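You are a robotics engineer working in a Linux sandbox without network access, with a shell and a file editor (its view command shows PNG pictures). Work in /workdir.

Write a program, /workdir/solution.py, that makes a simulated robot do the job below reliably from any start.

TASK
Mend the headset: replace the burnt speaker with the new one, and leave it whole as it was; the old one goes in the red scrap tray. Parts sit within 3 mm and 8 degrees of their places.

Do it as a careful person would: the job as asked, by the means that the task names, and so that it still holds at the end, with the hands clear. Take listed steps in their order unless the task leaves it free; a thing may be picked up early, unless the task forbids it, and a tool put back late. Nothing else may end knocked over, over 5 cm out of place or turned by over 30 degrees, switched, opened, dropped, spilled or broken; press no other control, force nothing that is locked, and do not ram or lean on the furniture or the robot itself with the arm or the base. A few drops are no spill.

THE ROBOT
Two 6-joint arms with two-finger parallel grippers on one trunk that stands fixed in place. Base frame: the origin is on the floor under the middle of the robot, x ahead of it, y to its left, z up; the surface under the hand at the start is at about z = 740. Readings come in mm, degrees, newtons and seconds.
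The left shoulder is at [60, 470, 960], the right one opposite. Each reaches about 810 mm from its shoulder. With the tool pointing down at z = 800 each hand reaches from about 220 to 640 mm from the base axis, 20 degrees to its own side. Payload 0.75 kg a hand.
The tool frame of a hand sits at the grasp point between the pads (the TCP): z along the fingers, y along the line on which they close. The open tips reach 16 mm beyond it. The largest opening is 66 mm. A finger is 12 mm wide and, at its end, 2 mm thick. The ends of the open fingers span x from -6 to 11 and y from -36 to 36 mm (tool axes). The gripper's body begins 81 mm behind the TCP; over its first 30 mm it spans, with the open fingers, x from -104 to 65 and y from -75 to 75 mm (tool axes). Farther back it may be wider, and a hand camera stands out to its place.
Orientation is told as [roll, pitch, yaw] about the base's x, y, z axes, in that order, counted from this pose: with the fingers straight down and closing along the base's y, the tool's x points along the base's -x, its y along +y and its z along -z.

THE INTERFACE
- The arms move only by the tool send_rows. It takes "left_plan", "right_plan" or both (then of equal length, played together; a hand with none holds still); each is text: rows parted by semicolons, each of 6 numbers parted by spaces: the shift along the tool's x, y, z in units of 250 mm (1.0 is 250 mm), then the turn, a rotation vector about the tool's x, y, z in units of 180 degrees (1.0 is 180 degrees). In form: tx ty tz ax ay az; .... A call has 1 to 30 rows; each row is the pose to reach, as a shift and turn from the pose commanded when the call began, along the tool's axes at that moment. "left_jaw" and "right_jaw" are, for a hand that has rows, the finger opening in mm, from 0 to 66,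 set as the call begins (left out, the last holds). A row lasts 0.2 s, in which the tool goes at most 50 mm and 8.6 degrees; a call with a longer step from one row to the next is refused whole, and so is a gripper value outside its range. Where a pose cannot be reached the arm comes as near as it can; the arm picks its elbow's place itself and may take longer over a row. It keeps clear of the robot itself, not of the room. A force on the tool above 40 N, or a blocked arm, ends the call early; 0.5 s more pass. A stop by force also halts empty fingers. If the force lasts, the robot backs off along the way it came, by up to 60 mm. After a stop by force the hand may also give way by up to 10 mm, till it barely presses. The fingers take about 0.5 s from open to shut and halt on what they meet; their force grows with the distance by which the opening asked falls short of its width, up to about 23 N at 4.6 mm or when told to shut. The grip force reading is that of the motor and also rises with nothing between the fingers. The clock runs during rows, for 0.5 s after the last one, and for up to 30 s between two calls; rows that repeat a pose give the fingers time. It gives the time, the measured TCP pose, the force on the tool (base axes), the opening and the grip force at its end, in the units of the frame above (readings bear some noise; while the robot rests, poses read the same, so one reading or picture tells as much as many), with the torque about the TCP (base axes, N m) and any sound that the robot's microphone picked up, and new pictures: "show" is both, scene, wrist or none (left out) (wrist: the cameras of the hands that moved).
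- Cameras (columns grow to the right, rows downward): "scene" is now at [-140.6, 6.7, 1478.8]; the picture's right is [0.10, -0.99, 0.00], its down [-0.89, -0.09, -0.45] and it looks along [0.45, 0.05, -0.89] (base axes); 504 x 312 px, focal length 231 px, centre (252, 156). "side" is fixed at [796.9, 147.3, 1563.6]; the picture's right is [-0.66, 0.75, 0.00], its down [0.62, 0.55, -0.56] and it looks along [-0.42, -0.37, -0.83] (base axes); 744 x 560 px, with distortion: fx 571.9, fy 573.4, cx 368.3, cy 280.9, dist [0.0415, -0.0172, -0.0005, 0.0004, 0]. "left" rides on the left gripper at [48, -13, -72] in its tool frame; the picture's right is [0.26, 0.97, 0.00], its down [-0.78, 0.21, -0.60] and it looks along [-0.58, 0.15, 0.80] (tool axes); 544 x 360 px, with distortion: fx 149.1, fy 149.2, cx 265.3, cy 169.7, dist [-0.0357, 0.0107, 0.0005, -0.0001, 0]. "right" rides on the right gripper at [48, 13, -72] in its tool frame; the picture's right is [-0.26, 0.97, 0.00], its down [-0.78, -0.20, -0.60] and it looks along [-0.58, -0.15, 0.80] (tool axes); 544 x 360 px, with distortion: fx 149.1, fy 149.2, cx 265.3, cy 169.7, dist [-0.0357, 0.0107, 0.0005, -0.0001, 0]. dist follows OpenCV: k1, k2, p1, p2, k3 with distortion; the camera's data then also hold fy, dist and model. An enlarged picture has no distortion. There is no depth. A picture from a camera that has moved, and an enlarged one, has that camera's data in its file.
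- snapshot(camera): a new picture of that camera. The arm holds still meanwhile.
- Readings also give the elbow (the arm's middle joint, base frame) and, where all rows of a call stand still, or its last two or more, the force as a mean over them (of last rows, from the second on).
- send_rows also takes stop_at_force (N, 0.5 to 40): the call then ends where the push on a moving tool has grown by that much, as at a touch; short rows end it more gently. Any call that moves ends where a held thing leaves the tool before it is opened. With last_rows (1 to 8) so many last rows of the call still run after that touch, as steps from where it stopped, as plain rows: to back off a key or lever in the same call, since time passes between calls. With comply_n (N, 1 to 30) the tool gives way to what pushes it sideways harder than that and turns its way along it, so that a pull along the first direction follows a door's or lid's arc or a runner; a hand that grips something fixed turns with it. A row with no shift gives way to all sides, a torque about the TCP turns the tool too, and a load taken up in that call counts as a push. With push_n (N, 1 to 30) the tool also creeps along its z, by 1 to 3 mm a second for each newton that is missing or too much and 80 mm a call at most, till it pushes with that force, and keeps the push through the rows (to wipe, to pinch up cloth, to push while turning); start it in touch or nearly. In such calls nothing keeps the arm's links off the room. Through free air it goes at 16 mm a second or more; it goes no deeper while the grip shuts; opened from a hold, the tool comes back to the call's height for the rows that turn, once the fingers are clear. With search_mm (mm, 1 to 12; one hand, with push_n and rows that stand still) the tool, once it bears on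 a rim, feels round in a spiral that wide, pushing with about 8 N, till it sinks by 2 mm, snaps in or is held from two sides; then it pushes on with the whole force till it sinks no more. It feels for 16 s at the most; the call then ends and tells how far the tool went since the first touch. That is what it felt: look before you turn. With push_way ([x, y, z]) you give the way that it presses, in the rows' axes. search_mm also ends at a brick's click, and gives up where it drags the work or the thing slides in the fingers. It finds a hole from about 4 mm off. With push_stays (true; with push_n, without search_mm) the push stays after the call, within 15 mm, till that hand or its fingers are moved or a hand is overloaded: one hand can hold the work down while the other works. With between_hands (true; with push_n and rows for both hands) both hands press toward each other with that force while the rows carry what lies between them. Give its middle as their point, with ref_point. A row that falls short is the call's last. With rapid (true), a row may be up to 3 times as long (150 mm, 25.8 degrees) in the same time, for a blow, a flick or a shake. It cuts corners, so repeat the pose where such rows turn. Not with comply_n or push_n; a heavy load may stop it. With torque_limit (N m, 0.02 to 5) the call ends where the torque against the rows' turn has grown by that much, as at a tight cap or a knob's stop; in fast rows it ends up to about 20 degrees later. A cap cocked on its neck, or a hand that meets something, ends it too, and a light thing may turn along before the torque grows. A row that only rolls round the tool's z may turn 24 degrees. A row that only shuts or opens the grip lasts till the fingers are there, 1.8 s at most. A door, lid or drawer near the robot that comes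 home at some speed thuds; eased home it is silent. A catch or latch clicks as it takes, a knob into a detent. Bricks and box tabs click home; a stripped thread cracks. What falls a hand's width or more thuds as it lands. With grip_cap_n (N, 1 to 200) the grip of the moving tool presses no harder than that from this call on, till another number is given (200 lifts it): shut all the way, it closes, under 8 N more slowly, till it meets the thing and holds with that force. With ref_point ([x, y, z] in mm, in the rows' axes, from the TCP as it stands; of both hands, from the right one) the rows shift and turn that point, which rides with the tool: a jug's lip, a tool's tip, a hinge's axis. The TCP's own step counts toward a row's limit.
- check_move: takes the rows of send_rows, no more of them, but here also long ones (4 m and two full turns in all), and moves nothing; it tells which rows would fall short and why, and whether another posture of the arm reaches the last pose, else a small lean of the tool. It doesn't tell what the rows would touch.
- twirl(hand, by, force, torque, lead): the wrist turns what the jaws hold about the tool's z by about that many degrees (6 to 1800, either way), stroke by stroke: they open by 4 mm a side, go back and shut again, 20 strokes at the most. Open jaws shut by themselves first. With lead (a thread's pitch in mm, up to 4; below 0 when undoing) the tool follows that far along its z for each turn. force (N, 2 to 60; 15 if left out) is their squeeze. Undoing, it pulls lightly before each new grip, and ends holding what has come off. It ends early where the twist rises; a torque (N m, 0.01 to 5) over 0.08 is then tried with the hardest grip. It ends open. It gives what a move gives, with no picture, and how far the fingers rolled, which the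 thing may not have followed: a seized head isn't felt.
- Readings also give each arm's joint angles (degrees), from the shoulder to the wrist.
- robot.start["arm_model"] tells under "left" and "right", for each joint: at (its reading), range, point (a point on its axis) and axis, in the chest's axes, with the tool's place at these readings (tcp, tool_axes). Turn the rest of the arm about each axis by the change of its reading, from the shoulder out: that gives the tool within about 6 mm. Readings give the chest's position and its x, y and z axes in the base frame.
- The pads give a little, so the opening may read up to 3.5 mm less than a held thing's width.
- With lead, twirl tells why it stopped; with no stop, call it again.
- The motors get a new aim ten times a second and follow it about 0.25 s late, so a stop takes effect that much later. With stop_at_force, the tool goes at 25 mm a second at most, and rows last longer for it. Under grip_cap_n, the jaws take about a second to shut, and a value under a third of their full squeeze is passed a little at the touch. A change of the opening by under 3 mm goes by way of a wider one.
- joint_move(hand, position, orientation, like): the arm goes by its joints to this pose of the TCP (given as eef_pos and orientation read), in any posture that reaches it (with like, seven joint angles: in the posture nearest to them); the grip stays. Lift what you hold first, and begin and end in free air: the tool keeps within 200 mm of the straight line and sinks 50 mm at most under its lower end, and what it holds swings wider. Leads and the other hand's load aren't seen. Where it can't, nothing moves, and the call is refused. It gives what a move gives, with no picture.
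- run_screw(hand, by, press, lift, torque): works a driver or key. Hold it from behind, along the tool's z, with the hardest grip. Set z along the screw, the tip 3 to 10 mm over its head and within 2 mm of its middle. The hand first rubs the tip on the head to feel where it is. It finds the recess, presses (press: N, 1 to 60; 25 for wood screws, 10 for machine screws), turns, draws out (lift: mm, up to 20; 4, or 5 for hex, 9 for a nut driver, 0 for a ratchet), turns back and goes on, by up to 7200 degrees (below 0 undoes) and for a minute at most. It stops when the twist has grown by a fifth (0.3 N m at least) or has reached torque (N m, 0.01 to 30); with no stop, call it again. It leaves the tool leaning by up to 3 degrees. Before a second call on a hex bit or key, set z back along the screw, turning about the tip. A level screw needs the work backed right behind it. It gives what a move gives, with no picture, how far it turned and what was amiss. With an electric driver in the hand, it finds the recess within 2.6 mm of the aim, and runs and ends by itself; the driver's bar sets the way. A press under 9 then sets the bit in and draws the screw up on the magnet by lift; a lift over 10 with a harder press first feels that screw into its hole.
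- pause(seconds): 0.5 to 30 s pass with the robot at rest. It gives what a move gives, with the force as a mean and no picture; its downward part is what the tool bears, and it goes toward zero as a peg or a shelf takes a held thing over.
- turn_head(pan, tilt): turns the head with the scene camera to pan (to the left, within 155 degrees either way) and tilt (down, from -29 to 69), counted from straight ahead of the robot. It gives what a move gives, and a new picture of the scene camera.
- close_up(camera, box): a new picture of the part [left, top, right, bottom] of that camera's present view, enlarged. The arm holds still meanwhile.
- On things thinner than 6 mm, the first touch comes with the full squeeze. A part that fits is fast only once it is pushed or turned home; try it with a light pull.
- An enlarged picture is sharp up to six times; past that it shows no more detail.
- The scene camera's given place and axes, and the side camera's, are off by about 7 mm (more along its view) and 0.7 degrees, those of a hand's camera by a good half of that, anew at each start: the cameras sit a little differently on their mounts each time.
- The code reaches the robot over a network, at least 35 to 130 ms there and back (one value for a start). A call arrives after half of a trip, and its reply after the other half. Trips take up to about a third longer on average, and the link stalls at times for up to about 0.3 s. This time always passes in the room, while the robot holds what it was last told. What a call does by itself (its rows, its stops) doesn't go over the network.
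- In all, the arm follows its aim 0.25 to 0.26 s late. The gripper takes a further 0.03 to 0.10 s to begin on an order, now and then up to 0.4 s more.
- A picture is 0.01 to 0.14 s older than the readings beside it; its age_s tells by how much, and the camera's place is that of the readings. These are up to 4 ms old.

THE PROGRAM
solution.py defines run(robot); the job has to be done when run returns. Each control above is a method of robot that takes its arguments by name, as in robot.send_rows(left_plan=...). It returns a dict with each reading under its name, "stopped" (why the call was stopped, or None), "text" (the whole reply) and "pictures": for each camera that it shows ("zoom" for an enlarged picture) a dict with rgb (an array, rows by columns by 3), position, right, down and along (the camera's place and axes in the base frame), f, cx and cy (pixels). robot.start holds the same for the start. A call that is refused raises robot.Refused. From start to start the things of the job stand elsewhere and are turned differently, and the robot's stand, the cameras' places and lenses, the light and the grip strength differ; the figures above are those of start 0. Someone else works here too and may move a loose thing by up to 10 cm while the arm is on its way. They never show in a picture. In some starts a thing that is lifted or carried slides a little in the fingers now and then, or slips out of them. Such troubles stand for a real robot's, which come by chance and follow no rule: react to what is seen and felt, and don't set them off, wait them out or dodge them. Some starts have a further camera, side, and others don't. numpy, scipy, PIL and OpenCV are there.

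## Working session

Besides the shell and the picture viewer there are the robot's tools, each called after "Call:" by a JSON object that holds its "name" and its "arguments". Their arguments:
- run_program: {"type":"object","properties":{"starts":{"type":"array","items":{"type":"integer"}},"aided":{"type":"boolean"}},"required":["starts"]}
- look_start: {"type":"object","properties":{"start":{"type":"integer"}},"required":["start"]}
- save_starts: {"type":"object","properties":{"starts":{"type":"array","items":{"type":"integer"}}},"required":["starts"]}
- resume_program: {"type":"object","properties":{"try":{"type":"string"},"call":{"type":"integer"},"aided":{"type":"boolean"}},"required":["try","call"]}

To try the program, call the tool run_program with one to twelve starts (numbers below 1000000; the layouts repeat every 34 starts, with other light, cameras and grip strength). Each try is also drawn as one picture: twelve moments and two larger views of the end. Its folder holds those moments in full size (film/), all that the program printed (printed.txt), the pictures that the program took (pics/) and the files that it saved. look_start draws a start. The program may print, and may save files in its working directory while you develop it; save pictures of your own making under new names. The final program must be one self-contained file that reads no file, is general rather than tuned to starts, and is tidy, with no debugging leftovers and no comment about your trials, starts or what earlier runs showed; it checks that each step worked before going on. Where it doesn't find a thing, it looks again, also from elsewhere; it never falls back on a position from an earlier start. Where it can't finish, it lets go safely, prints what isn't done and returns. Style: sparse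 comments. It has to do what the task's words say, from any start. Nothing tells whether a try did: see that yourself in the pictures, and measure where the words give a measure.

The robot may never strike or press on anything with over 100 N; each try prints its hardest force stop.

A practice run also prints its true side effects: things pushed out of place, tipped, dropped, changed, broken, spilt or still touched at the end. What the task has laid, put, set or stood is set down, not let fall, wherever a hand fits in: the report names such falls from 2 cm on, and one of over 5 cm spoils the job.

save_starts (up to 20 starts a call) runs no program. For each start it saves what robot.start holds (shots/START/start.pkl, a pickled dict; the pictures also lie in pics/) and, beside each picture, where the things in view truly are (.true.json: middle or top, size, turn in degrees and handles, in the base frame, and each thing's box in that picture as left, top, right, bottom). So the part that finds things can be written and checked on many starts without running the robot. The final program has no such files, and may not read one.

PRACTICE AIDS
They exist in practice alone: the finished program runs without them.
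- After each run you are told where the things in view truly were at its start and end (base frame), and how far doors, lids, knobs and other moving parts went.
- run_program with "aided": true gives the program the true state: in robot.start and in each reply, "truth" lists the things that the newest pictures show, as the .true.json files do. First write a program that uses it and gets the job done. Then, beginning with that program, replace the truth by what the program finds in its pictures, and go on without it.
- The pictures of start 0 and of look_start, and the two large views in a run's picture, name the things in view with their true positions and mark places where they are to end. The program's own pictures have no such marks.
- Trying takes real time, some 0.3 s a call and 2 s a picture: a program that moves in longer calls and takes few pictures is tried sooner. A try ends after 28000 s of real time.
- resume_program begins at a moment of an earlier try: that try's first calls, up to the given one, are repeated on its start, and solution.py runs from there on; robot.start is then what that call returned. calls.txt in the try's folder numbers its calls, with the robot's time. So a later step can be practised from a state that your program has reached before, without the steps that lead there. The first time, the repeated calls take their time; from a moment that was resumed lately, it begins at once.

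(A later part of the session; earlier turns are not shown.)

View /workdir/pics/m1.png

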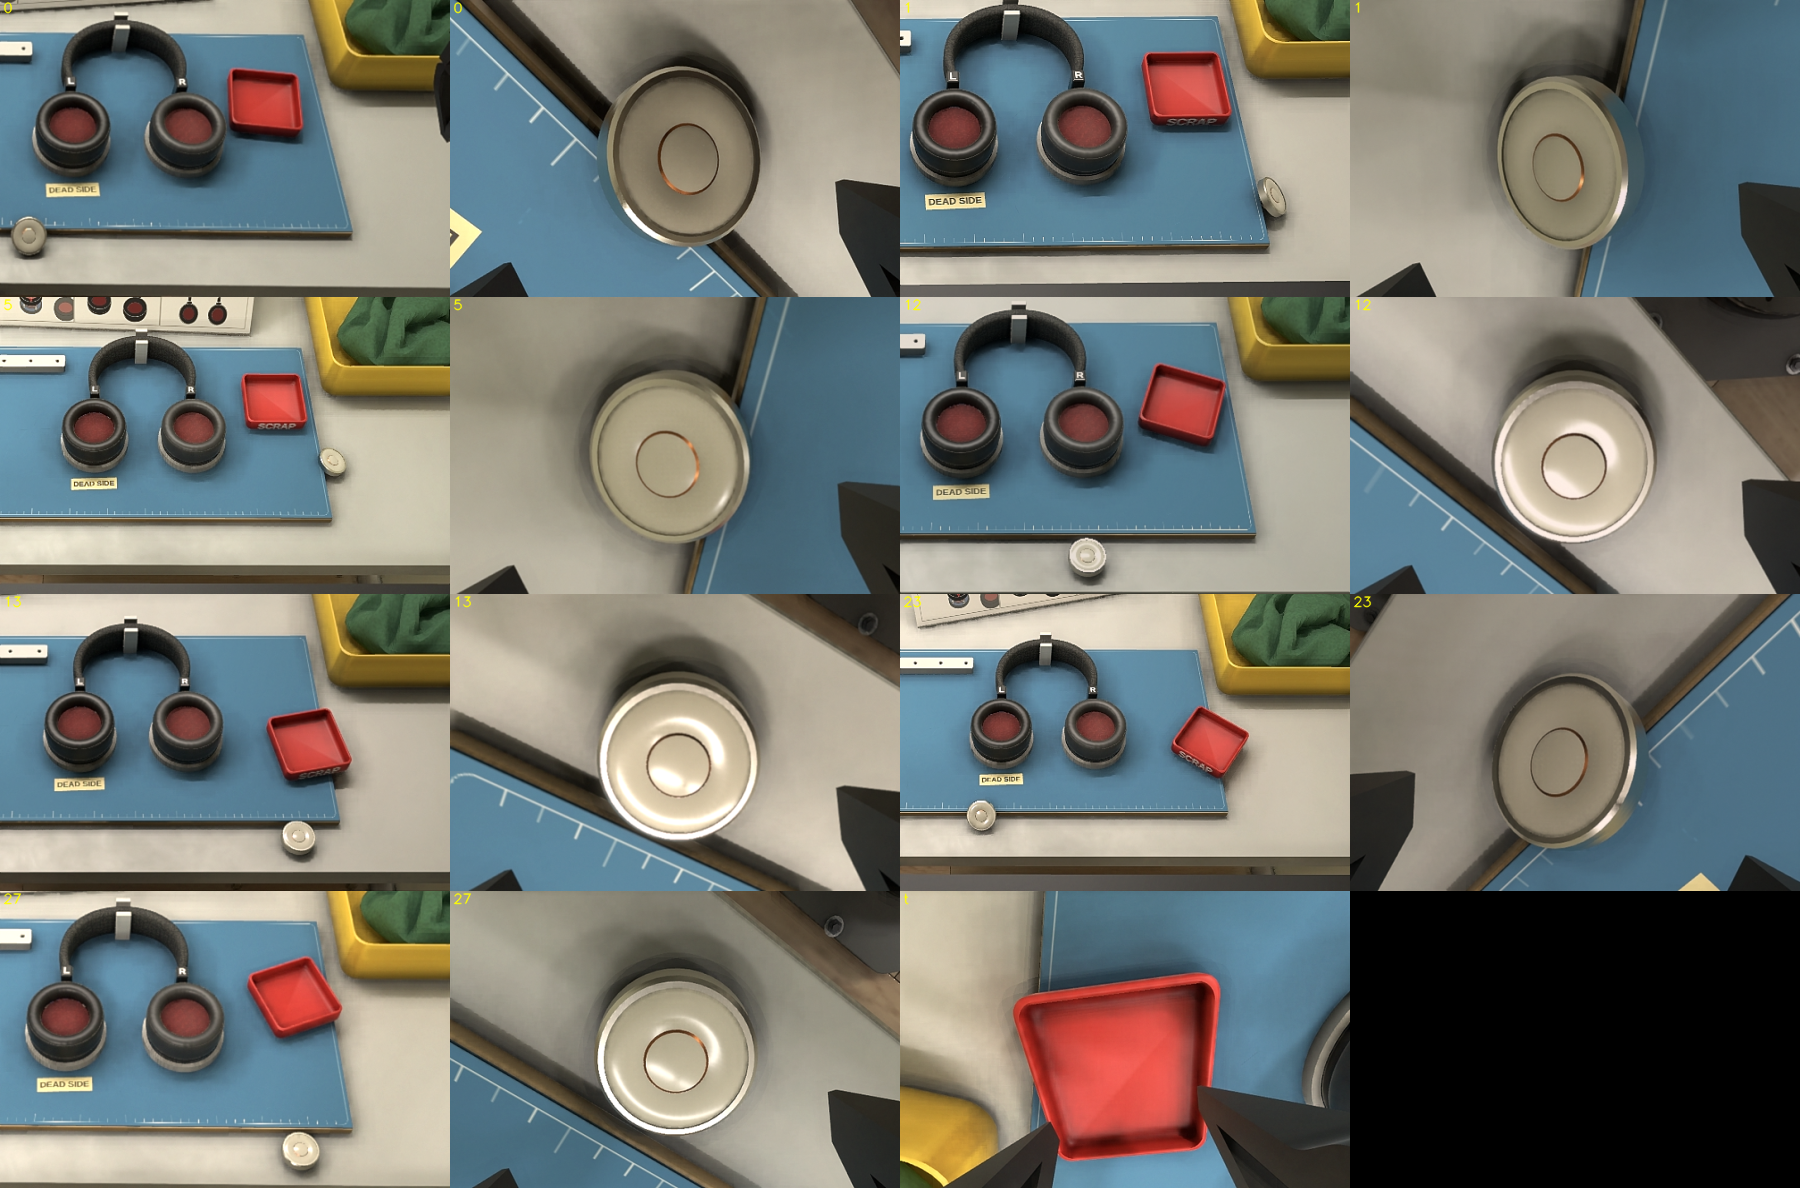

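```bash
cd /workdir && ls && cat src/a_base.py && cat src/b_board.py
```

```text
__pycache__
dev.py
mont.py
mounts008.pkl
old
pics
plot.py
runs
shots
show.py
solution.py
src
start0
tools_list.py
views008.pkl
"""Mend a headset: open the dead cup, swap its speaker and build the cup up again.

All places are in the board's frame (mm): the origin lies under the middle of the dead cup, x points to the
headband and z is the height over the floor. The hand cameras tell where the fingers truly are in that frame.
"""
import copy

import cv2
import numpy as np
from scipy.ndimage import gaussian_filter1d
from scipy.spatial.transform import Rotation

UP = np.array([0., 0., 1.])
DOWN = np.diag([-1., 1., -1.])
BOARD_Z = 751.
TABLE_Z = 740.
BOARD_RGB = np.array([90., 129., 150.])


class Trouble(Exception):
    pass


# ---------------------------------------------------------------- geometry

def vec(*v):
    return np.array(v, float)


def norm(v):
    return float(np.linalg.norm(v))


def unit(v):
    return v / (np.linalg.norm(v, axis=-1, keepdims=True) + 1e-12)


def rot(degrees):
    return cv2.Rodrigues(np.radians(np.asarray(degrees, float)))[0]


def rotvec(R):
    return Rotation.from_matrix(R).as_rotvec(degrees=True)


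def heading(angle):
    return vec(np.cos(np.radians(angle)), np.sin(np.radians(angle)), 0)


def bearing(v):
    return float(np.degrees(np.arctan2(v[1], v[0])))


def wrap(angle, period=360.):
    return (angle + period / 2) % period - period / 2


def angle_between(a, b):
    return float(np.degrees(np.arctan2(norm(np.cross(a, b)), a @ b)))


def swing(a, b):
    """The least rotation that takes direction a to direction b."""
    return rot(unit(np.cross(a, b)) * angle_between(a, b))


def tool(yaw, lean=0.):
    """Fingers down, the camera looking toward yaw, the tips leaning that way by lean."""
    return rot([0, 0, yaw]) @ rot([0, -lean, 0]) @ DOWN


def orthonormal(M):
    u, _, v = np.linalg.svd(np.asarray(M, float))
    return u @ v


def jacobian(fun, x, step=1e-3):
    r = fun(x)
    return r, np.stack([(fun(x + d) - r) / step for d in np.eye(len(x)) * step], -1)


def robust_fit(fun, x, mean, info, scale, sigma=1., rounds=5):
    """Gauss-Newton with Cauchy weights and a Gaussian prior; gives the estimate and its information."""
    for _ in range(rounds):
        r, J = jacobian(fun, x)
        w = 1 / (1 + (r / scale) ** 2) / sigma ** 2
        H = J.T * w @ J + info
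        x = x - np.linalg.solve(H, J.T * w @ r + info @ (x - mean))
    return x, H


# ---------------------------------------------------------------- pictures

class View:
    """A picture with its camera; p and R place the camera in whatever frame is in use."""

    def __init__(self, pic, gain=None):
        rgb = np.asarray(pic['rgb'])[..., :3].astype(np.float32)
        if gain is None:
            board = rgb[is_board(rgb)]
            gain = BOARD_RGB / np.median(board, 0) if len(board) > 2000 else np.ones(3)
        self.gain, self.rgb = gain, rgb * np.float32(gain)
        self.size = vec(self.rgb.shape[1], self.rgb.shape[0])
        self.f = vec(pic['f'], pic.get('fy', pic['f']))
        self.c = vec(pic['cx'], pic['cy'])
        self.dist = np.array(pic.get('dist', np.zeros(5)), float)
        self.p = np.array(pic['position'], float)
        self.R = orthonormal(np.transpose([pic['right'], pic['down'], pic['along']]))
        self.free = np.ones(self.rgb.shape[:2], np.float32)

    def at(self, p, R):
        other = copy.copy(self)
        other.p, other.R = p, R
        return other

    def pixel(self, c):
        depth = np.maximum(c[..., 2], np.hypot(c[..., 0], c[..., 1]) / 3 + 1e-6)
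        x, y = c[..., 0] / depth, c[..., 1] / depth
        k1, k2, p1, p2, k3 = self.dist
        r = x * x + y * y
        g = 1 + r * (k1 + r * (k2 + r * k3))
        u = x * g + 2 * p1 * x * y + p2 * (r + 2 * x * x)
        v = y * g + p1 * (r + 2 * y * y) + 2 * p2 * x * y
        return np.stack([u, v], -1) * self.f + self.c

    def project(self, P):
        return self.pixel((P - self.p) @ self.R)

    def rays(self, uv):
        K = np.array([[self.f[0], 0, self.c[0]], [0, self.f[1], self.c[1]], [0, 0, 1]])
        xy = cv2.undistortPoints(np.array(uv, float).reshape(-1, 1, 2), K, self.dist).reshape(-1, 2)
        return unit(np.c_[xy, np.ones(len(xy))] @ self.R.T)

    def on_plane(self, uv, z):
        d = self.rays(uv)
        return self.p + d * ((z - self.p[2]) / d[:, 2])[:, None]

    def shows(self, uv):
        return (sample(self.free, uv) > .99) & (uv > 3).all(-1) & (uv < self.size - 4).all(-1)

    def cover(self, points, margin=2):
        """Mark the outline of these points as hidden."""
        hull = cv2.convexHull(self.project(points).round().astype(np.int32))
        cv2.fillConvexPoly(self.free, hull, 0)
        cv2.polylines(self.free, [hull], True, 0, 2 * margin + 1)

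    def normals(self, edges):
        uv = self.project(edges[:, 0])
        along = self.project(edges[:, 0] + .1 * edges[:, 1]) - uv
        out = self.project(edges[:, 0] + .1 * edges[:, 2]) - uv
        n = unit(np.c_[along[:, 1], -along[:, 0]])
        return uv, n * np.where((n * out).sum(1) < 0, -1, 1)[:, None]


def sample(image, uv):
    xy = np.asarray(uv, np.float32).reshape(-1, 2)
    rows = -(-len(xy) // 4096)
    grid = np.resize(xy, (rows, min(len(xy), 4096), 2))
    out = cv2.remap(image, grid, None, cv2.INTER_LINEAR, borderMode=cv2.BORDER_REPLICATE)
    return out.reshape((-1,) + image.shape[2:])[:len(xy)].reshape(np.shape(uv)[:-1] + image.shape[2:])


def find_steps(image, uv, n, span, blur=1.):
    """Where the image drops most along each normal, and by how much."""
    t = np.arange(-span - 3 * blur, span + 3 * blur + .01, .5)
    across = np.c_[-n[:, 1], n[:, 0]]
    line = uv[:, None] + n[:, None] * t[None, :, None]
    profile = sum(sample(image, line + k * across[:, None]) for k in (-1, 0, 1)) / 3
    drop = -gaussian_filter1d(profile, 2 * blur, axis=1, order=1, mode='nearest') * 5 * blur
    peak = np.zeros_like(drop)
    peak[:, 1:-1] = drop[:, 1:-1] * ((drop[:, 1:-1] >= drop[:, :-2]) & (drop[:, 1:-1] > drop[:, 2:]))
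    peak = peak.clip(0) * (abs(t) <= span)
    k = (peak * np.exp(-.5 * (t / span) ** 2)).argmax(1).clip(1, len(t) - 2)
    i = np.arange(len(k))
    a, b, c = drop[i, k - 1], drop[i, k], drop[i, k + 1]
    shift = t[k] + (.25 * (a - c) / np.minimum(a - 2 * b + c, -1e-6)).clip(-.5, .5)
    return uv + n * shift[:, None], peak[i, k]


# Edges are arrays [point, direction along, direction out of the side where the image is higher].

def segment(a, b, out, count):
    a, b = vec(*a), vec(*b)
    t = (np.arange(count)[:, None] + .5) / count
    return np.stack(np.broadcast_arrays(a + (b - a) * t, unit(b - a), vec(*out)), 1)


def rectangle(middle, size, yaw, counts, sign=1):
    R, parts = rot([0, 0, yaw]), []
    for k, count in enumerate(counts):
        out, along = R[:, k], R[:, 1 - k] * (size[1 - k] / 2 - 2)
        for s in (-1, 1):
            mid = vec(*middle) + s * out * size[k] / 2
            parts.append(segment(mid - along, mid + along, sign * s * out, count))
    return np.concatenate(parts)


def circle(middle, radius, count, sign=1):
    a = np.arange(count) * 2 * np.pi / count
    u = np.c_[np.cos(a), np.sin(a), 0 * a]
    return np.stack([u * radius + middle, np.cross(UP, u), sign * u], 1)


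def blueness(rgb):
    return rgb[..., 2] - rgb[..., 0]


def is_board(rgb):
    return (blueness(rgb) > .22 * rgb[..., 2]) & (rgb[..., 2] > 40) & (rgb[..., 1] > rgb[..., 0])


# ---------------------------------------------------------------- the board

BOARD_MIDDLE = vec(29, -18, BOARD_Z)
BOARD_SIZE = vec(290, 600)
LABEL = vec(-65.94, -1.29, BOARD_Z + .2)
RACK = vec(134.4, 116.3, 763.3)
OTHER_CUP = vec(0, -138, 0)
BLUE_EDGES = np.concatenate([rectangle(BOARD_MIDDLE, BOARD_SIZE, 0, (100, 50)),
                             rectangle(LABEL, (17.5, 63), 1.92, (20, 6), -1)])
WHITE_EDGES = rectangle(RACK, (22.6, 143.6), 0, (40, 4))


def match_board(view, span):
    """Pair the board's edges with the picture: their points, where they were seen, and the normals."""
    found = []
    for edges, image in ((BLUE_EDGES, blueness(view.rgb)), (WHITE_EDGES, view.rgb[..., 0].copy())):
        uv, n = view.normals(edges)
        seen, drop = find_steps(image, uv, n, span)
        inside, outside = sample(view.rgb, seen - 3 * n), sample(view.rgb, seen + 3 * n)
        ok = (drop > 12) & view.shows(uv) & view.shows(seen)
        if edges is BLUE_EDGES:
            ok &= is_board(inside) & (blueness(outside) < .5 * blueness(inside))
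        else:
            ok &= (inside[:, 0] > 80) & (inside[:, 2] < 1.15 * inside[:, 0])
        found.append((edges[ok, 0], seen[ok], n[ok]))
    return [np.concatenate(part) for part in zip(*found)]


def fit_board(place, x, mean, info, spans):
    """Fit x so that the view place(x) shows the board; gives x, its information and how many edges agree."""
    for span in spans:
        P, seen, n = match_board(place(x), span)
        if len(P) < 12:
            return mean, info, 0

        def miss(y):
            return ((place(y).project(P) - seen) * n).sum(1)
        x, H = robust_fit(miss, x, mean, info, span / 5, max(.8, span / 3), 4)
    return x, H, int((abs(miss(x)) < .6).sum())


def search_board(place, mean, cov, rng, tries=1500):
    """Like fit_board, from a poor guess."""
    view = place(mean)
    image = cv2.GaussianBlur(is_board(view.rgb).astype(np.float32), (0, 0), 3)
    edges = BLUE_EDGES[::2]
    uv, n = view.normals(edges)
    keep = view.shows(uv)
    if keep.sum() < 6:
        return mean, np.linalg.inv(cov), 0
    P, n = edges[keep, 0], n[keep]
    _, J = jacobian(lambda y: place(y).project(P), mean)
    steps = rng.multivariate_normal(0 * mean, cov, tries)
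    steps[0] = 0
    uv = uv[keep] + np.einsum('pij,tj->tpi', J, steps)
    score = ((sample(image, uv - 5 * n) - sample(image, uv + 5 * n)) * view.shows(uv)).sum(1)
    fits = [fit_board(place, mean + steps[k], mean, np.linalg.inv(cov), (14, 9, 5, 3, 2))
            for k in np.argsort(-score)[:5]]
    return max(fits, key=lambda fit: fit[2])


def overhead(view, middle, half, z, scale=1.):
    """The plane at height z as seen from above, where it is seen, and the place of each of its pixels."""
    xs, ys = (np.arange(-h, h, 1 / scale) + m for h, m in zip(half, middle))
    P = np.stack(np.broadcast_arrays(xs[:, None], ys[None], z), -1)
    uv = view.project(P)
    return sample(view.rgb, uv), view.shows(uv), P


def find_board(view, rng):
    """The board's frame in the robot's (origin, axes) from a head picture, or None."""
    rgb, seen, P = overhead(view, (450, 0), (450, 700), BOARD_Z, .5)
    blue = cv2.morphologyEx((is_board(rgb) & seen).astype(np.uint8), cv2.MORPH_OPEN, np.ones((3, 3)))
    count, labels, stats, _ = cv2.connectedComponentsWithStats(blue)
    best = None
    for k in 1 + np.argsort(-stats[1:, cv2.CC_STAT_AREA])[:2]:
        middle, size, yaw = cv2.minAreaRect(P[labels == k][:, :2].astype(np.float32))
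        if max(size) < .6 * BOARD_SIZE[1]:
            continue
        for turn in (0, 180):
            R0 = rot([0, 0, yaw + turn + 90 * (size[0] > size[1])])
            p0 = vec(*middle, BOARD_Z) - R0 @ BOARD_MIDDLE

            def place(x):
                R = rot([0, 0, x[2]]) @ R0
                return view.at(R.T @ (view.p + x[3:6] - p0 - vec(x[0], x[1], 0)), R.T @ rot(x[6:]) @ view.R)
            x, _, agree = search_board(place, np.zeros(9), np.diag(vec(15, 15, 2, 5, 5, 5, .5, .5, .5) ** 2), rng)
            if agree > 120 and (best is None or agree > best[0]):
                best = agree, p0 + vec(x[0], x[1], 0), rot([0, 0, x[2]]) @ R0, place(x)
    return best and best[1:]
```

```bash
cd /workdir && cat src/c_hand.py && cat dev.py && cat show.py && cat solution.py
```

```text
# ---------------------------------------------------------------- the arms

JOINTS = [0, 1, 3, 4, 5, 6]
SAG = vec(0, 1.25, .4, 0, .15, 0)
PLAY = vec(.16, .98, .38, .07, .08, .22)
STILL = vec(.02, .03, .04, .05, .04, .1)
STIFFNESS = vec(43, 265, 227, 78, 37, 10.4)
TIP = vec(4.2, 0, 16)
WRIST = 216.
FINGER = [np.array(hull, float) for hull in (
    [(4.9, 0, 0), (-4.9, 0, 0), (4.9, 2, 0), (-4.9, 2, 0), (15, 26, -53), (16, 5, -54), (-25, 5, -56), (-24, 26, -54)],
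    [(15, 6, -52), (15, 24, -53), (21, 5, -61), (23, 27, -61), (23, 6, -68), (23, 27, -70), (-28, 5, -59),
     (-23, 14, -103)],
    [(17, 11, -73), (17, 23, -65), (-23, 11, -72), (24, 5, -93), (7, 39, -93), (-25, 4, -96), (-25, 4, -59)])]


def on_finger(points, side, gap):
    return np.array(points, float) * (1, side, 1) + (0, side * gap / 2, 0)


def finger_edges(gap, camera_y):
    parts = []
    for s in (-1, 1):
        a, b, c, d, e = on_finger([(5.31, 2.91, -2), (8.94, 10.7, -20), (4.88, 0, 0), (-4.85, 0, 0), (-12, 1.9, -20)],
                                  s, gap)
        parts.append(segment(a, b, (1, s, .3), 20))
        if gap / 2 - s * camera_y > 8:
            parts += [segment(c, d, (0, -s, 0), 12)[2:-2], segment(d, e, (0, -s, 0), 20)[2:]]
    return np.concatenate(parts)


class Hand:
    """An arm with soft, sticky joints. Its poses are those of the point between the fingertips."""

    def __init__(self, robot, side):
        self.robot, self.side = robot, side
        start = robot.start
        model = start['arm_model'][side]
        self.zero = np.array(model['at'])[JOINTS]
        self.points = np.array(model['point'])[JOINTS] + start['chest position']
        self.axes = unit(np.array(model['axis'])[JOINTS])
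        self.limits = np.array(model['range'])[JOINTS]
        self.tcp = np.array(model['tcp']) + start['chest position'], orthonormal(np.transpose(model['tool_axes']))
        self.board = np.zeros(3), np.eye(3)
        self.error = np.zeros(9)
        self.cov = np.diag(vec(1.5, 1.5, 2.5, 2.5, 3, 2.5, 10, 10, 6) ** 2)
        # A joint rests at its command plus its sag, less its play in the way it last moved.
        self.sag, self.play = SAG, PLAY
        self.heard = ''
        self.read(start)
        self.jaw = self.gap
        p, R, _ = self.chain(self.q)
        self.lens = View(start['pictures'][side])
        self.told = R.T @ (self.lens.p - p), R.T @ self.lens.R
        self.mount, self.gain = (self.told[0] - TIP, self.told[1]), self.lens.gain
        self.command = self.q.copy()
        self.q_seen = self.q.copy()

    def chain(self, q):
        R, t, axes, points = np.eye(3), np.zeros(3), [], []
        for axis, point, angle in zip(self.axes, self.points, q - self.zero):
            axes.append(R @ axis)
            points.append(R @ point + t)
            turn = rot(axis * angle)
            t, R = t + R @ (point - turn @ point), R @ turn
        p = R @ self.tcp[0] + t
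        J = np.r_[np.radians(np.cross(axes, p - np.array(points))).T, np.transpose(axes)]
        return p, R @ self.tcp[1], J

    def read(self, reply):
        self.reply = reply
        self.gap = reply[self.side + '_finger_gap']
        self.heard += ' '.join(line for line in reply.get('text', '').split('\n') if line.startswith('heard'))
        q = np.array(reply[self.side + '_joint angles'])[JOINTS]
        R = Rotation.from_euler('xyz', reply[self.side + '_orientation'], degrees=True).as_matrix() @ DOWN
        self.sense(q, reply[self.side + '_eef_pos'], R, .05)

    def sense(self, q, p, R, doubt):
        p0, R0, J = self.chain(q)
        w = 1 / vec(.15, .15, .15, .06, .06, .06) ** 2
        miss = np.r_[p - p0, rotvec(R @ R0.T)]
        self.q = q + np.linalg.solve(J.T * w @ J + np.eye(6) / doubt ** 2, J.T * w @ miss)

    def pose(self, q=None, error=None):
        error = self.error if error is None else error
        p, R, _ = self.chain((self.q if q is None else q) + error[:6])
        origin, axes = self.board
        return axes.T @ (p + R @ TIP + error[6:] - origin), axes.T @ R

    def shoulder(self):
        origin, axes = self.board
        return axes.T @ (self.points[1] - origin)

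    def solve(self, p, R, q=None):
        """The joint readings at which the fingertips are there, or None."""
        origin, axes = self.board
        R = axes @ R
        p = axes @ p + origin - self.error[6:] - R @ TIP
        q = (self.q if q is None else q) + self.error[:6]
        for _ in range(40):
            p0, R0, J = self.chain(q)
            miss = np.r_[p - p0, rotvec(R @ R0.T)]
            if abs(miss).max() < 1e-3:
                q = q - self.error[:6]
                inside = (q > self.limits[:, 0] + 3).all() and (q < self.limits[:, 1] - 3).all()
                return q if inside and q[2] > 17 else None
            step = np.linalg.solve(J.T @ J + 1e-4 * np.eye(6), J.T @ miss)
            q = q + step * min(1, 15 / abs(step).max())
            q[2] = max(q[2], 13 + self.error[2])
        return None

    def stretch(self, p, R):
        """How far the wrist is from the shoulder when the fingertips are there."""
        return norm(p - R[:, 2] * WRIST - self.shoulder())

    def drive(self, command):
        p, R, _ = self.chain(command)
        angles = Rotation.from_matrix(R @ DOWN).as_euler('xyz', degrees=True)
        try:
            reply = self.robot.joint_move(hand=self.side, position=p.tolist(), orientation=angles.tolist(),
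                                          like=np.insert(command, 2, 0).tolist())
        except self.robot.Refused:
            p0, R0, _ = self.chain(self.command)
            row = np.r_[R0.T @ (p - p0) / 250, rotvec(R0.T @ R) / 180]
            count = int(max(norm(row[:3]) / .1, norm(row[3:]) / .04)) + 1
            if count > 30:
                raise Trouble('the %s arm finds no way' % self.side)
            reply = self.rows(np.outer(np.arange(1, count + 1) / count, row))
        self.read(reply)
        self.command = self.q - self.sag if reply['stopped'] else command

    def rows(self, rows, **options):
        options[self.side + '_plan'] = '; '.join(' '.join('%.6f' % v for v in row) for row in rows)
        return self.robot.send_rows(**options)

    def grip(self, gap, force=None, rows=4):
        options = {self.side + '_jaw': float(np.clip(gap, 0, 66))}
        if force:
            options['grip_cap_n'] = force
        self.read(self.rows(np.zeros((rows, 6)), **options))
        self.jaw = gap

    def go(self, p, R, force=None, straight=False):
        """Move the fingertips there, leading each joint by its lag.

        With a force (on the fingertips, upward) the joints' yield to it is made up for; without, the lag is learnt.
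        A straight move first takes up the joints' play.
        """
        q = self.solve(p, R)
        if q is None:
            raise Trouble('the %s arm cannot reach %s' % (self.side, p.round()))
        start = self.q
        way = np.sign(q - start) * (abs(q - start) > STILL)
        lead = way * self.play - self.sag
        if force:
            J = self.chain(q + self.error[:6])[2]
            lead = lead - J[2] * force * np.degrees(1) ** 2 / 1000 / STIFFNESS
        if straight and abs(start + lead - self.command)[:3].max() > .6:
            self.drive(start + lead - .2 * way * self.play)
        self.drive(q + lead)
        if force is None and not self.reply['stopped']:
            miss = (self.q - q).clip(-.6, .6)
            miss = miss * ((way * (self.q - start) > .03) | (way * miss < 0))
            self.sag = self.sag + .6 * miss
            self.play = np.clip(self.play - .1 * way * miss, .5 * PLAY, 1.8 * PLAY)
        return self.pose()[0] - p

    def picture(self, box=None):
        """A picture in the frame of the fingertips."""
        if box is None:
            reply = self.robot.snapshot(camera=self.side)
        else:
            reply = self.robot.close_up(camera=self.side, box=[int(v) for v in box])
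        view = View(reply['pictures'][self.side]) if box is None else View(reply['pictures']['zoom'], self.gain)
        self.gain = view.gain
        R = view.R @ self.told[1].T
        self.sense(self.q, view.p - R @ self.told[0], R, .3)
        view.p, view.R = self.mount
        for side in (-1, 1):
            for hull in FINGER:
                view.cover(on_finger(hull, side, self.gap))
        if box is None:
            view.free[int(.88 * view.size[1]):] = 0
        return view

    def calibrate(self):
        """Find the camera's place from the outline of the fingers."""
        middle = self.lens.at(*self.mount).project(vec(0, 0, -8))
        shots = []
        for gap in (66, 40, 18):
            self.grip(gap)
            shots.append((self.picture(np.r_[middle - (105, 65), middle + (105, 75)]), self.gap))
        p0, R0 = self.mount
        grid = np.stack(np.meshgrid(*[np.arange(-16, 16.1, 1.6)] * 3), -1).reshape(-1, 3)
        score = 0
        for view, gap in shots:
            dark = cv2.GaussianBlur(-np.log(view.rgb.max(2) + 20), (0, 0), 3)
            edges = finger_edges(gap, p0[1])[::2]
            n = view.normals(edges)[1]
            uv = view.project(edges[None, :, 0] - grid[:, None])
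            score = score + (sample(dark, uv - 4 * n) - sample(dark, uv + 4 * n)).clip(-1, .6).sum(1)
        x = np.r_[grid[score.argmax()], 0, 0, 0]
        for span in (8, 5, 3, 2):
            pairs = []
            for view, gap in shots:
                edges = finger_edges(gap, p0[1] + x[1])
                uv, n = view.at(p0 + x[:3], rot(x[3:]) @ R0).normals(edges)
                seen, drop = find_steps(-view.rgb.mean(2), uv, n, span)
                ok = (drop > 12) & (uv > 3).all(1) & (uv < view.size - 4).all(1)
                pairs.append((view, edges[ok, 0], seen[ok], n[ok]))

            def miss(y):
                return np.concatenate([((view.at(p0 + y[:3], rot(y[3:]) @ R0).project(P) - seen) * n).sum(1)
                                       for view, P, seen, n in pairs])
            x, _ = robust_fit(miss, x, 0 * x, np.diag(vec(8, 8, 8, .35, .35, .35) ** -2), span / 4)
        self.mount = p0 + x[:3], rot(x[3:]) @ R0
        return (abs(miss(x)) < .6).sum() > 150

    def in_board(self, view, error=None):
        p, R = self.pose(error=error)
        return view.at(p + R @ self.mount[0], R @ self.mount[1])

    def look(self, hidden=None):
        """Take a picture and correct the hand's pose by the board in it; gives the view in the board's frame."""
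        view = self.picture()
        if hidden is not None:
            view.cover(hidden)
        way = abs(self.q - self.q_seen)
        drift = np.r_[.05 + .1 * np.minimum(way, 1) + .008 * way, [.15 + .02 * way[:3].max()] * 3]
        self.cov, self.q_seen = self.cov + np.diag(drift ** 2), self.q.copy()

        def place(x):
            return self.in_board(view, x)
        x, H, agree = fit_board(place, self.error, self.error, np.linalg.inv(self.cov), (7, 4, 2.5, 2))
        edges = np.concatenate([BLUE_EDGES, WHITE_EDGES])[:, 0]
        expected = view.shows(place(x).project(edges)).sum()
        if agree < .5 * expected or self.cov[1, 1] > 1:
            wide = self.cov + np.diag(vec(.3, .3, .5, .5, .5, .5, 1, 1, 1) ** 2)
            other = search_board(place, self.error, wide, np.random.default_rng(0))
            if other[2] > agree + 5:
                x, H, agree = other
        self.sure = agree >= max(30, .3 * expected)
        if self.sure:
            self.error, self.cov = x, np.linalg.inv(H)
        self.agree = agree, int(expected)
        return place(self.error)

    def zoom(self, P, margin=6):
        """An enlarged picture of these points, in the board's frame."""
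        uv = self.in_board(self.lens).project(np.atleast_2d(P))
        size = self.lens.size
        half = np.clip(((np.ptp(uv, axis=0) / 2 + margin) / size).max(), 1 / 12, .5) * size
        middle = np.clip((uv.min(0) + uv.max(0)) / 2, half, size - half)
        return self.in_board(self.picture(np.r_[middle - half, middle + half].round()))
"""dev helpers: exec the src parts into one namespace, log pictures, checkpoint."""
import glob,pickle,sys,types,os
import numpy as np
np.set_printoptions(precision=2,suppress=True,linewidth=220)
S=types.ModuleType('S'); sys.modules['S']=S
for f in sorted(glob.glob('/workdir/src/*.py')): exec(compile(open(f).read(),f,'exec'),S.__dict__)
def log(*a):
    with open('dev.txt','a') as f: print(*a,file=f)
def F(v,n=1): return '['+' '.join('%.*f'%(n,a) for a in v)+']'
def st(h,tag=''):
    p,R=h.pose(); r=h.reply
    extra=' | '.join(l for l in r['text'].split('\n') if not l.startswith(('left','right','time','chest','head')))
    log(f"{r['time']:.1f}",h.side[0],tag,F(p),'off',F(h.q-h.command),'F',F(r[h.side+'_contact_force'],0),'gap',h.gap,r['stopped'] or '',extra)
def keep(tag,view,h=None,**kw):
    v=S.copy.copy(view); v.rgb=np.round(v.rgb/v.gain).astype(np.uint8); v.free=np.packbits(v.free>.5,axis=1); v.packed=True
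    d=dict(tag=tag,view=v,**kw)
    if h is not None: d.update(pose=h.pose(),q=h.q.copy(),gap=h.gap,side=h.side,error=h.error.copy(),mount=h.mount,time=h.reply['time'])
    with open('views.pkl','ab') as f: pickle.dump(d,f)
    return view
def views(run,want=None):
    out=[]
    if not run.startswith('runs'): run=glob.glob('/workdir/runs/%s*'%run)[0]
    with open(run+'/views.pkl','rb') as f:
        k=-1
        while True:
            try: d=pickle.load(f)
            except EOFError: return out
            k+=1; d['k']=k
            if want and not want(d): continue
            v=d['view']
            if getattr(v,'packed',False): v.free=np.unpackbits(v.free,axis=1)[:,:v.rgb.shape[1]]
            if not hasattr(v,'gain'): v.gain=np.array([.85,.8,.8])
            v.rgb=v.rgb.astype(np.float32)*np.float32(v.gain); v.free=v.free.astype(np.float32); out.append(d)
class P(pickle.Pickler):
    def persistent_id(s,o): return 'robot' if o is s.robot else None
def save(name,obj,robot,t=None):
    with open(name+'.ckpt','wb') as f: p=P(f); p.robot=robot; p.dump(obj)
    log('CHECKPOINT',name,t)
def restore(path,robot):
    u=pickle.Unpickler(open('/workdir/runs/'+path+'.ckpt','rb')); u.persistent_load=lambda i:robot
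    return u.load()
def draw(im,uv,col=(255,0,255),r=14):
    import cv2
    for u,v in np.reshape(uv,(-1,2)):
        if abs(u)<1e4 and abs(v)<1e4: cv2.circle(im,(int(u*16),int(v*16)),r,col,-1,cv2.LINE_AA,4)
def sheet(ims,cols=3,w=544,out='/workdir/pics/m1.png',tags=None):
    import cv2
    from PIL import Image
    h=int(w*360/544); ims=[cv2.resize(np.clip(i,0,255).astype(np.uint8),(w,h),interpolation=cv2.INTER_AREA) for i in ims]
    for k,i in enumerate(ims): cv2.putText(i,str(tags[k] if tags else k),(3,12),0,.45,(255,255,0),1,cv2.LINE_AA)
    while len(ims)%cols: ims.append(ims[0]*0)
    Image.fromarray(np.vstack([np.hstack(ims[i:i+cols]) for i in range(0,len(ims),cols)])).save(out)
from dev import *
V=views(sys.argv[1]); cols=int(sys.argv[2]); w=int(sys.argv[3]); a=sys.argv[4:]
idx=[i for i,v in enumerate(V) if not a or str(i) in a or any(not k.isdigit() and k in v['tag'] for k in a)]
sheet([255*(V[i]['view'].rgb/255)**.8 for i in idx],cols,w,tags=[f"{i} {V[i]['tag']}" for i in idx]); print(len(V),len(idx))
import sys,time; sys.path.insert(0,'/workdir')
from dev import *
from S import *
def run(robot):
    log('real',time.time())
    L,R=Hand(robot,'left'),Hand(robot,'right')
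    T0={t['name']:t for t in robot.start['truth']}; C=np.array(T0['black ear pad']['centre'])*[1,1,0]
    def tru(r): return {t['name']:(np.array(t['centre'])-C,t.get('tilt'),t.get('yaw')) for t in r['truth'] if 'centre' in t}
    for h,s in ((L,1),(R,-1)): h.go(vec(300,s*430,930),tool(-s*15))
    r=robot.turn_head(pan=0,tilt=60); v=View(r['pictures']['scene'])
    o,A,vb=find_board(v,np.random.default_rng(0)); keep('head',vb,truth=tru(r))
    for y in (-190,130):
        uv=vb.project(vec(-10,y,751)); half=v.size/2/3.6
        r=robot.close_up(camera='scene',box=[int(a) for a in np.r_[uv-half,uv+half]]); z=View(r['pictures']['zoom'],v.gain)
        keep('headzoom',z.at(vb.p,vb.R@v.R.T@z.R),truth=tru(r))
    for h in (L,R): h.board=(o,A)
    P=np.array(T0['new speaker']['centre'])-C; Q=np.array(T0['red scrap tray']['centre'])-C if 'red scrap tray' in T0 else None
    for name,P in (('speaker',P),('tray',Q)):
        if P is None: continue
        h=min((L,R),key=lambda h:norm(h.shoulder()-P))
        if not hasattr(h,'done'): log('calib',h.calibrate(),h.mount[0]); h.done=1; h.grip(60)
        d=P-h.shoulder(); lean=max(0,np.degrees(np.arcsin((norm(d[:2])-555)/216).clip(-1,1))) if norm(d[:2])>555 else 0; T=tool(bearing(d),lean)
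        for z in (860,815,795):
            e=h.go(P*(1,1,0)+UP*z,T); st(h,'go %s'%F(e))
            if z!=815:
                keep('look',h.look(),h); log(h.agree)
        w=h.zoom(circle(P,32 if name=='speaker' else 70,12)[:,0]); t=tru(robot.snapshot(camera=h.side)); keep(name,w,h,truth=t); log(t.get('new speaker'),t.get('red scrap tray'))
        h.go(P*(1,1,0)+UP*860,T); s=1 if h is L else -1
        h.go(A.T@(vec(300,s*430,930)-o),A.T@tool(-s*15))
    log('real',time.time())
```

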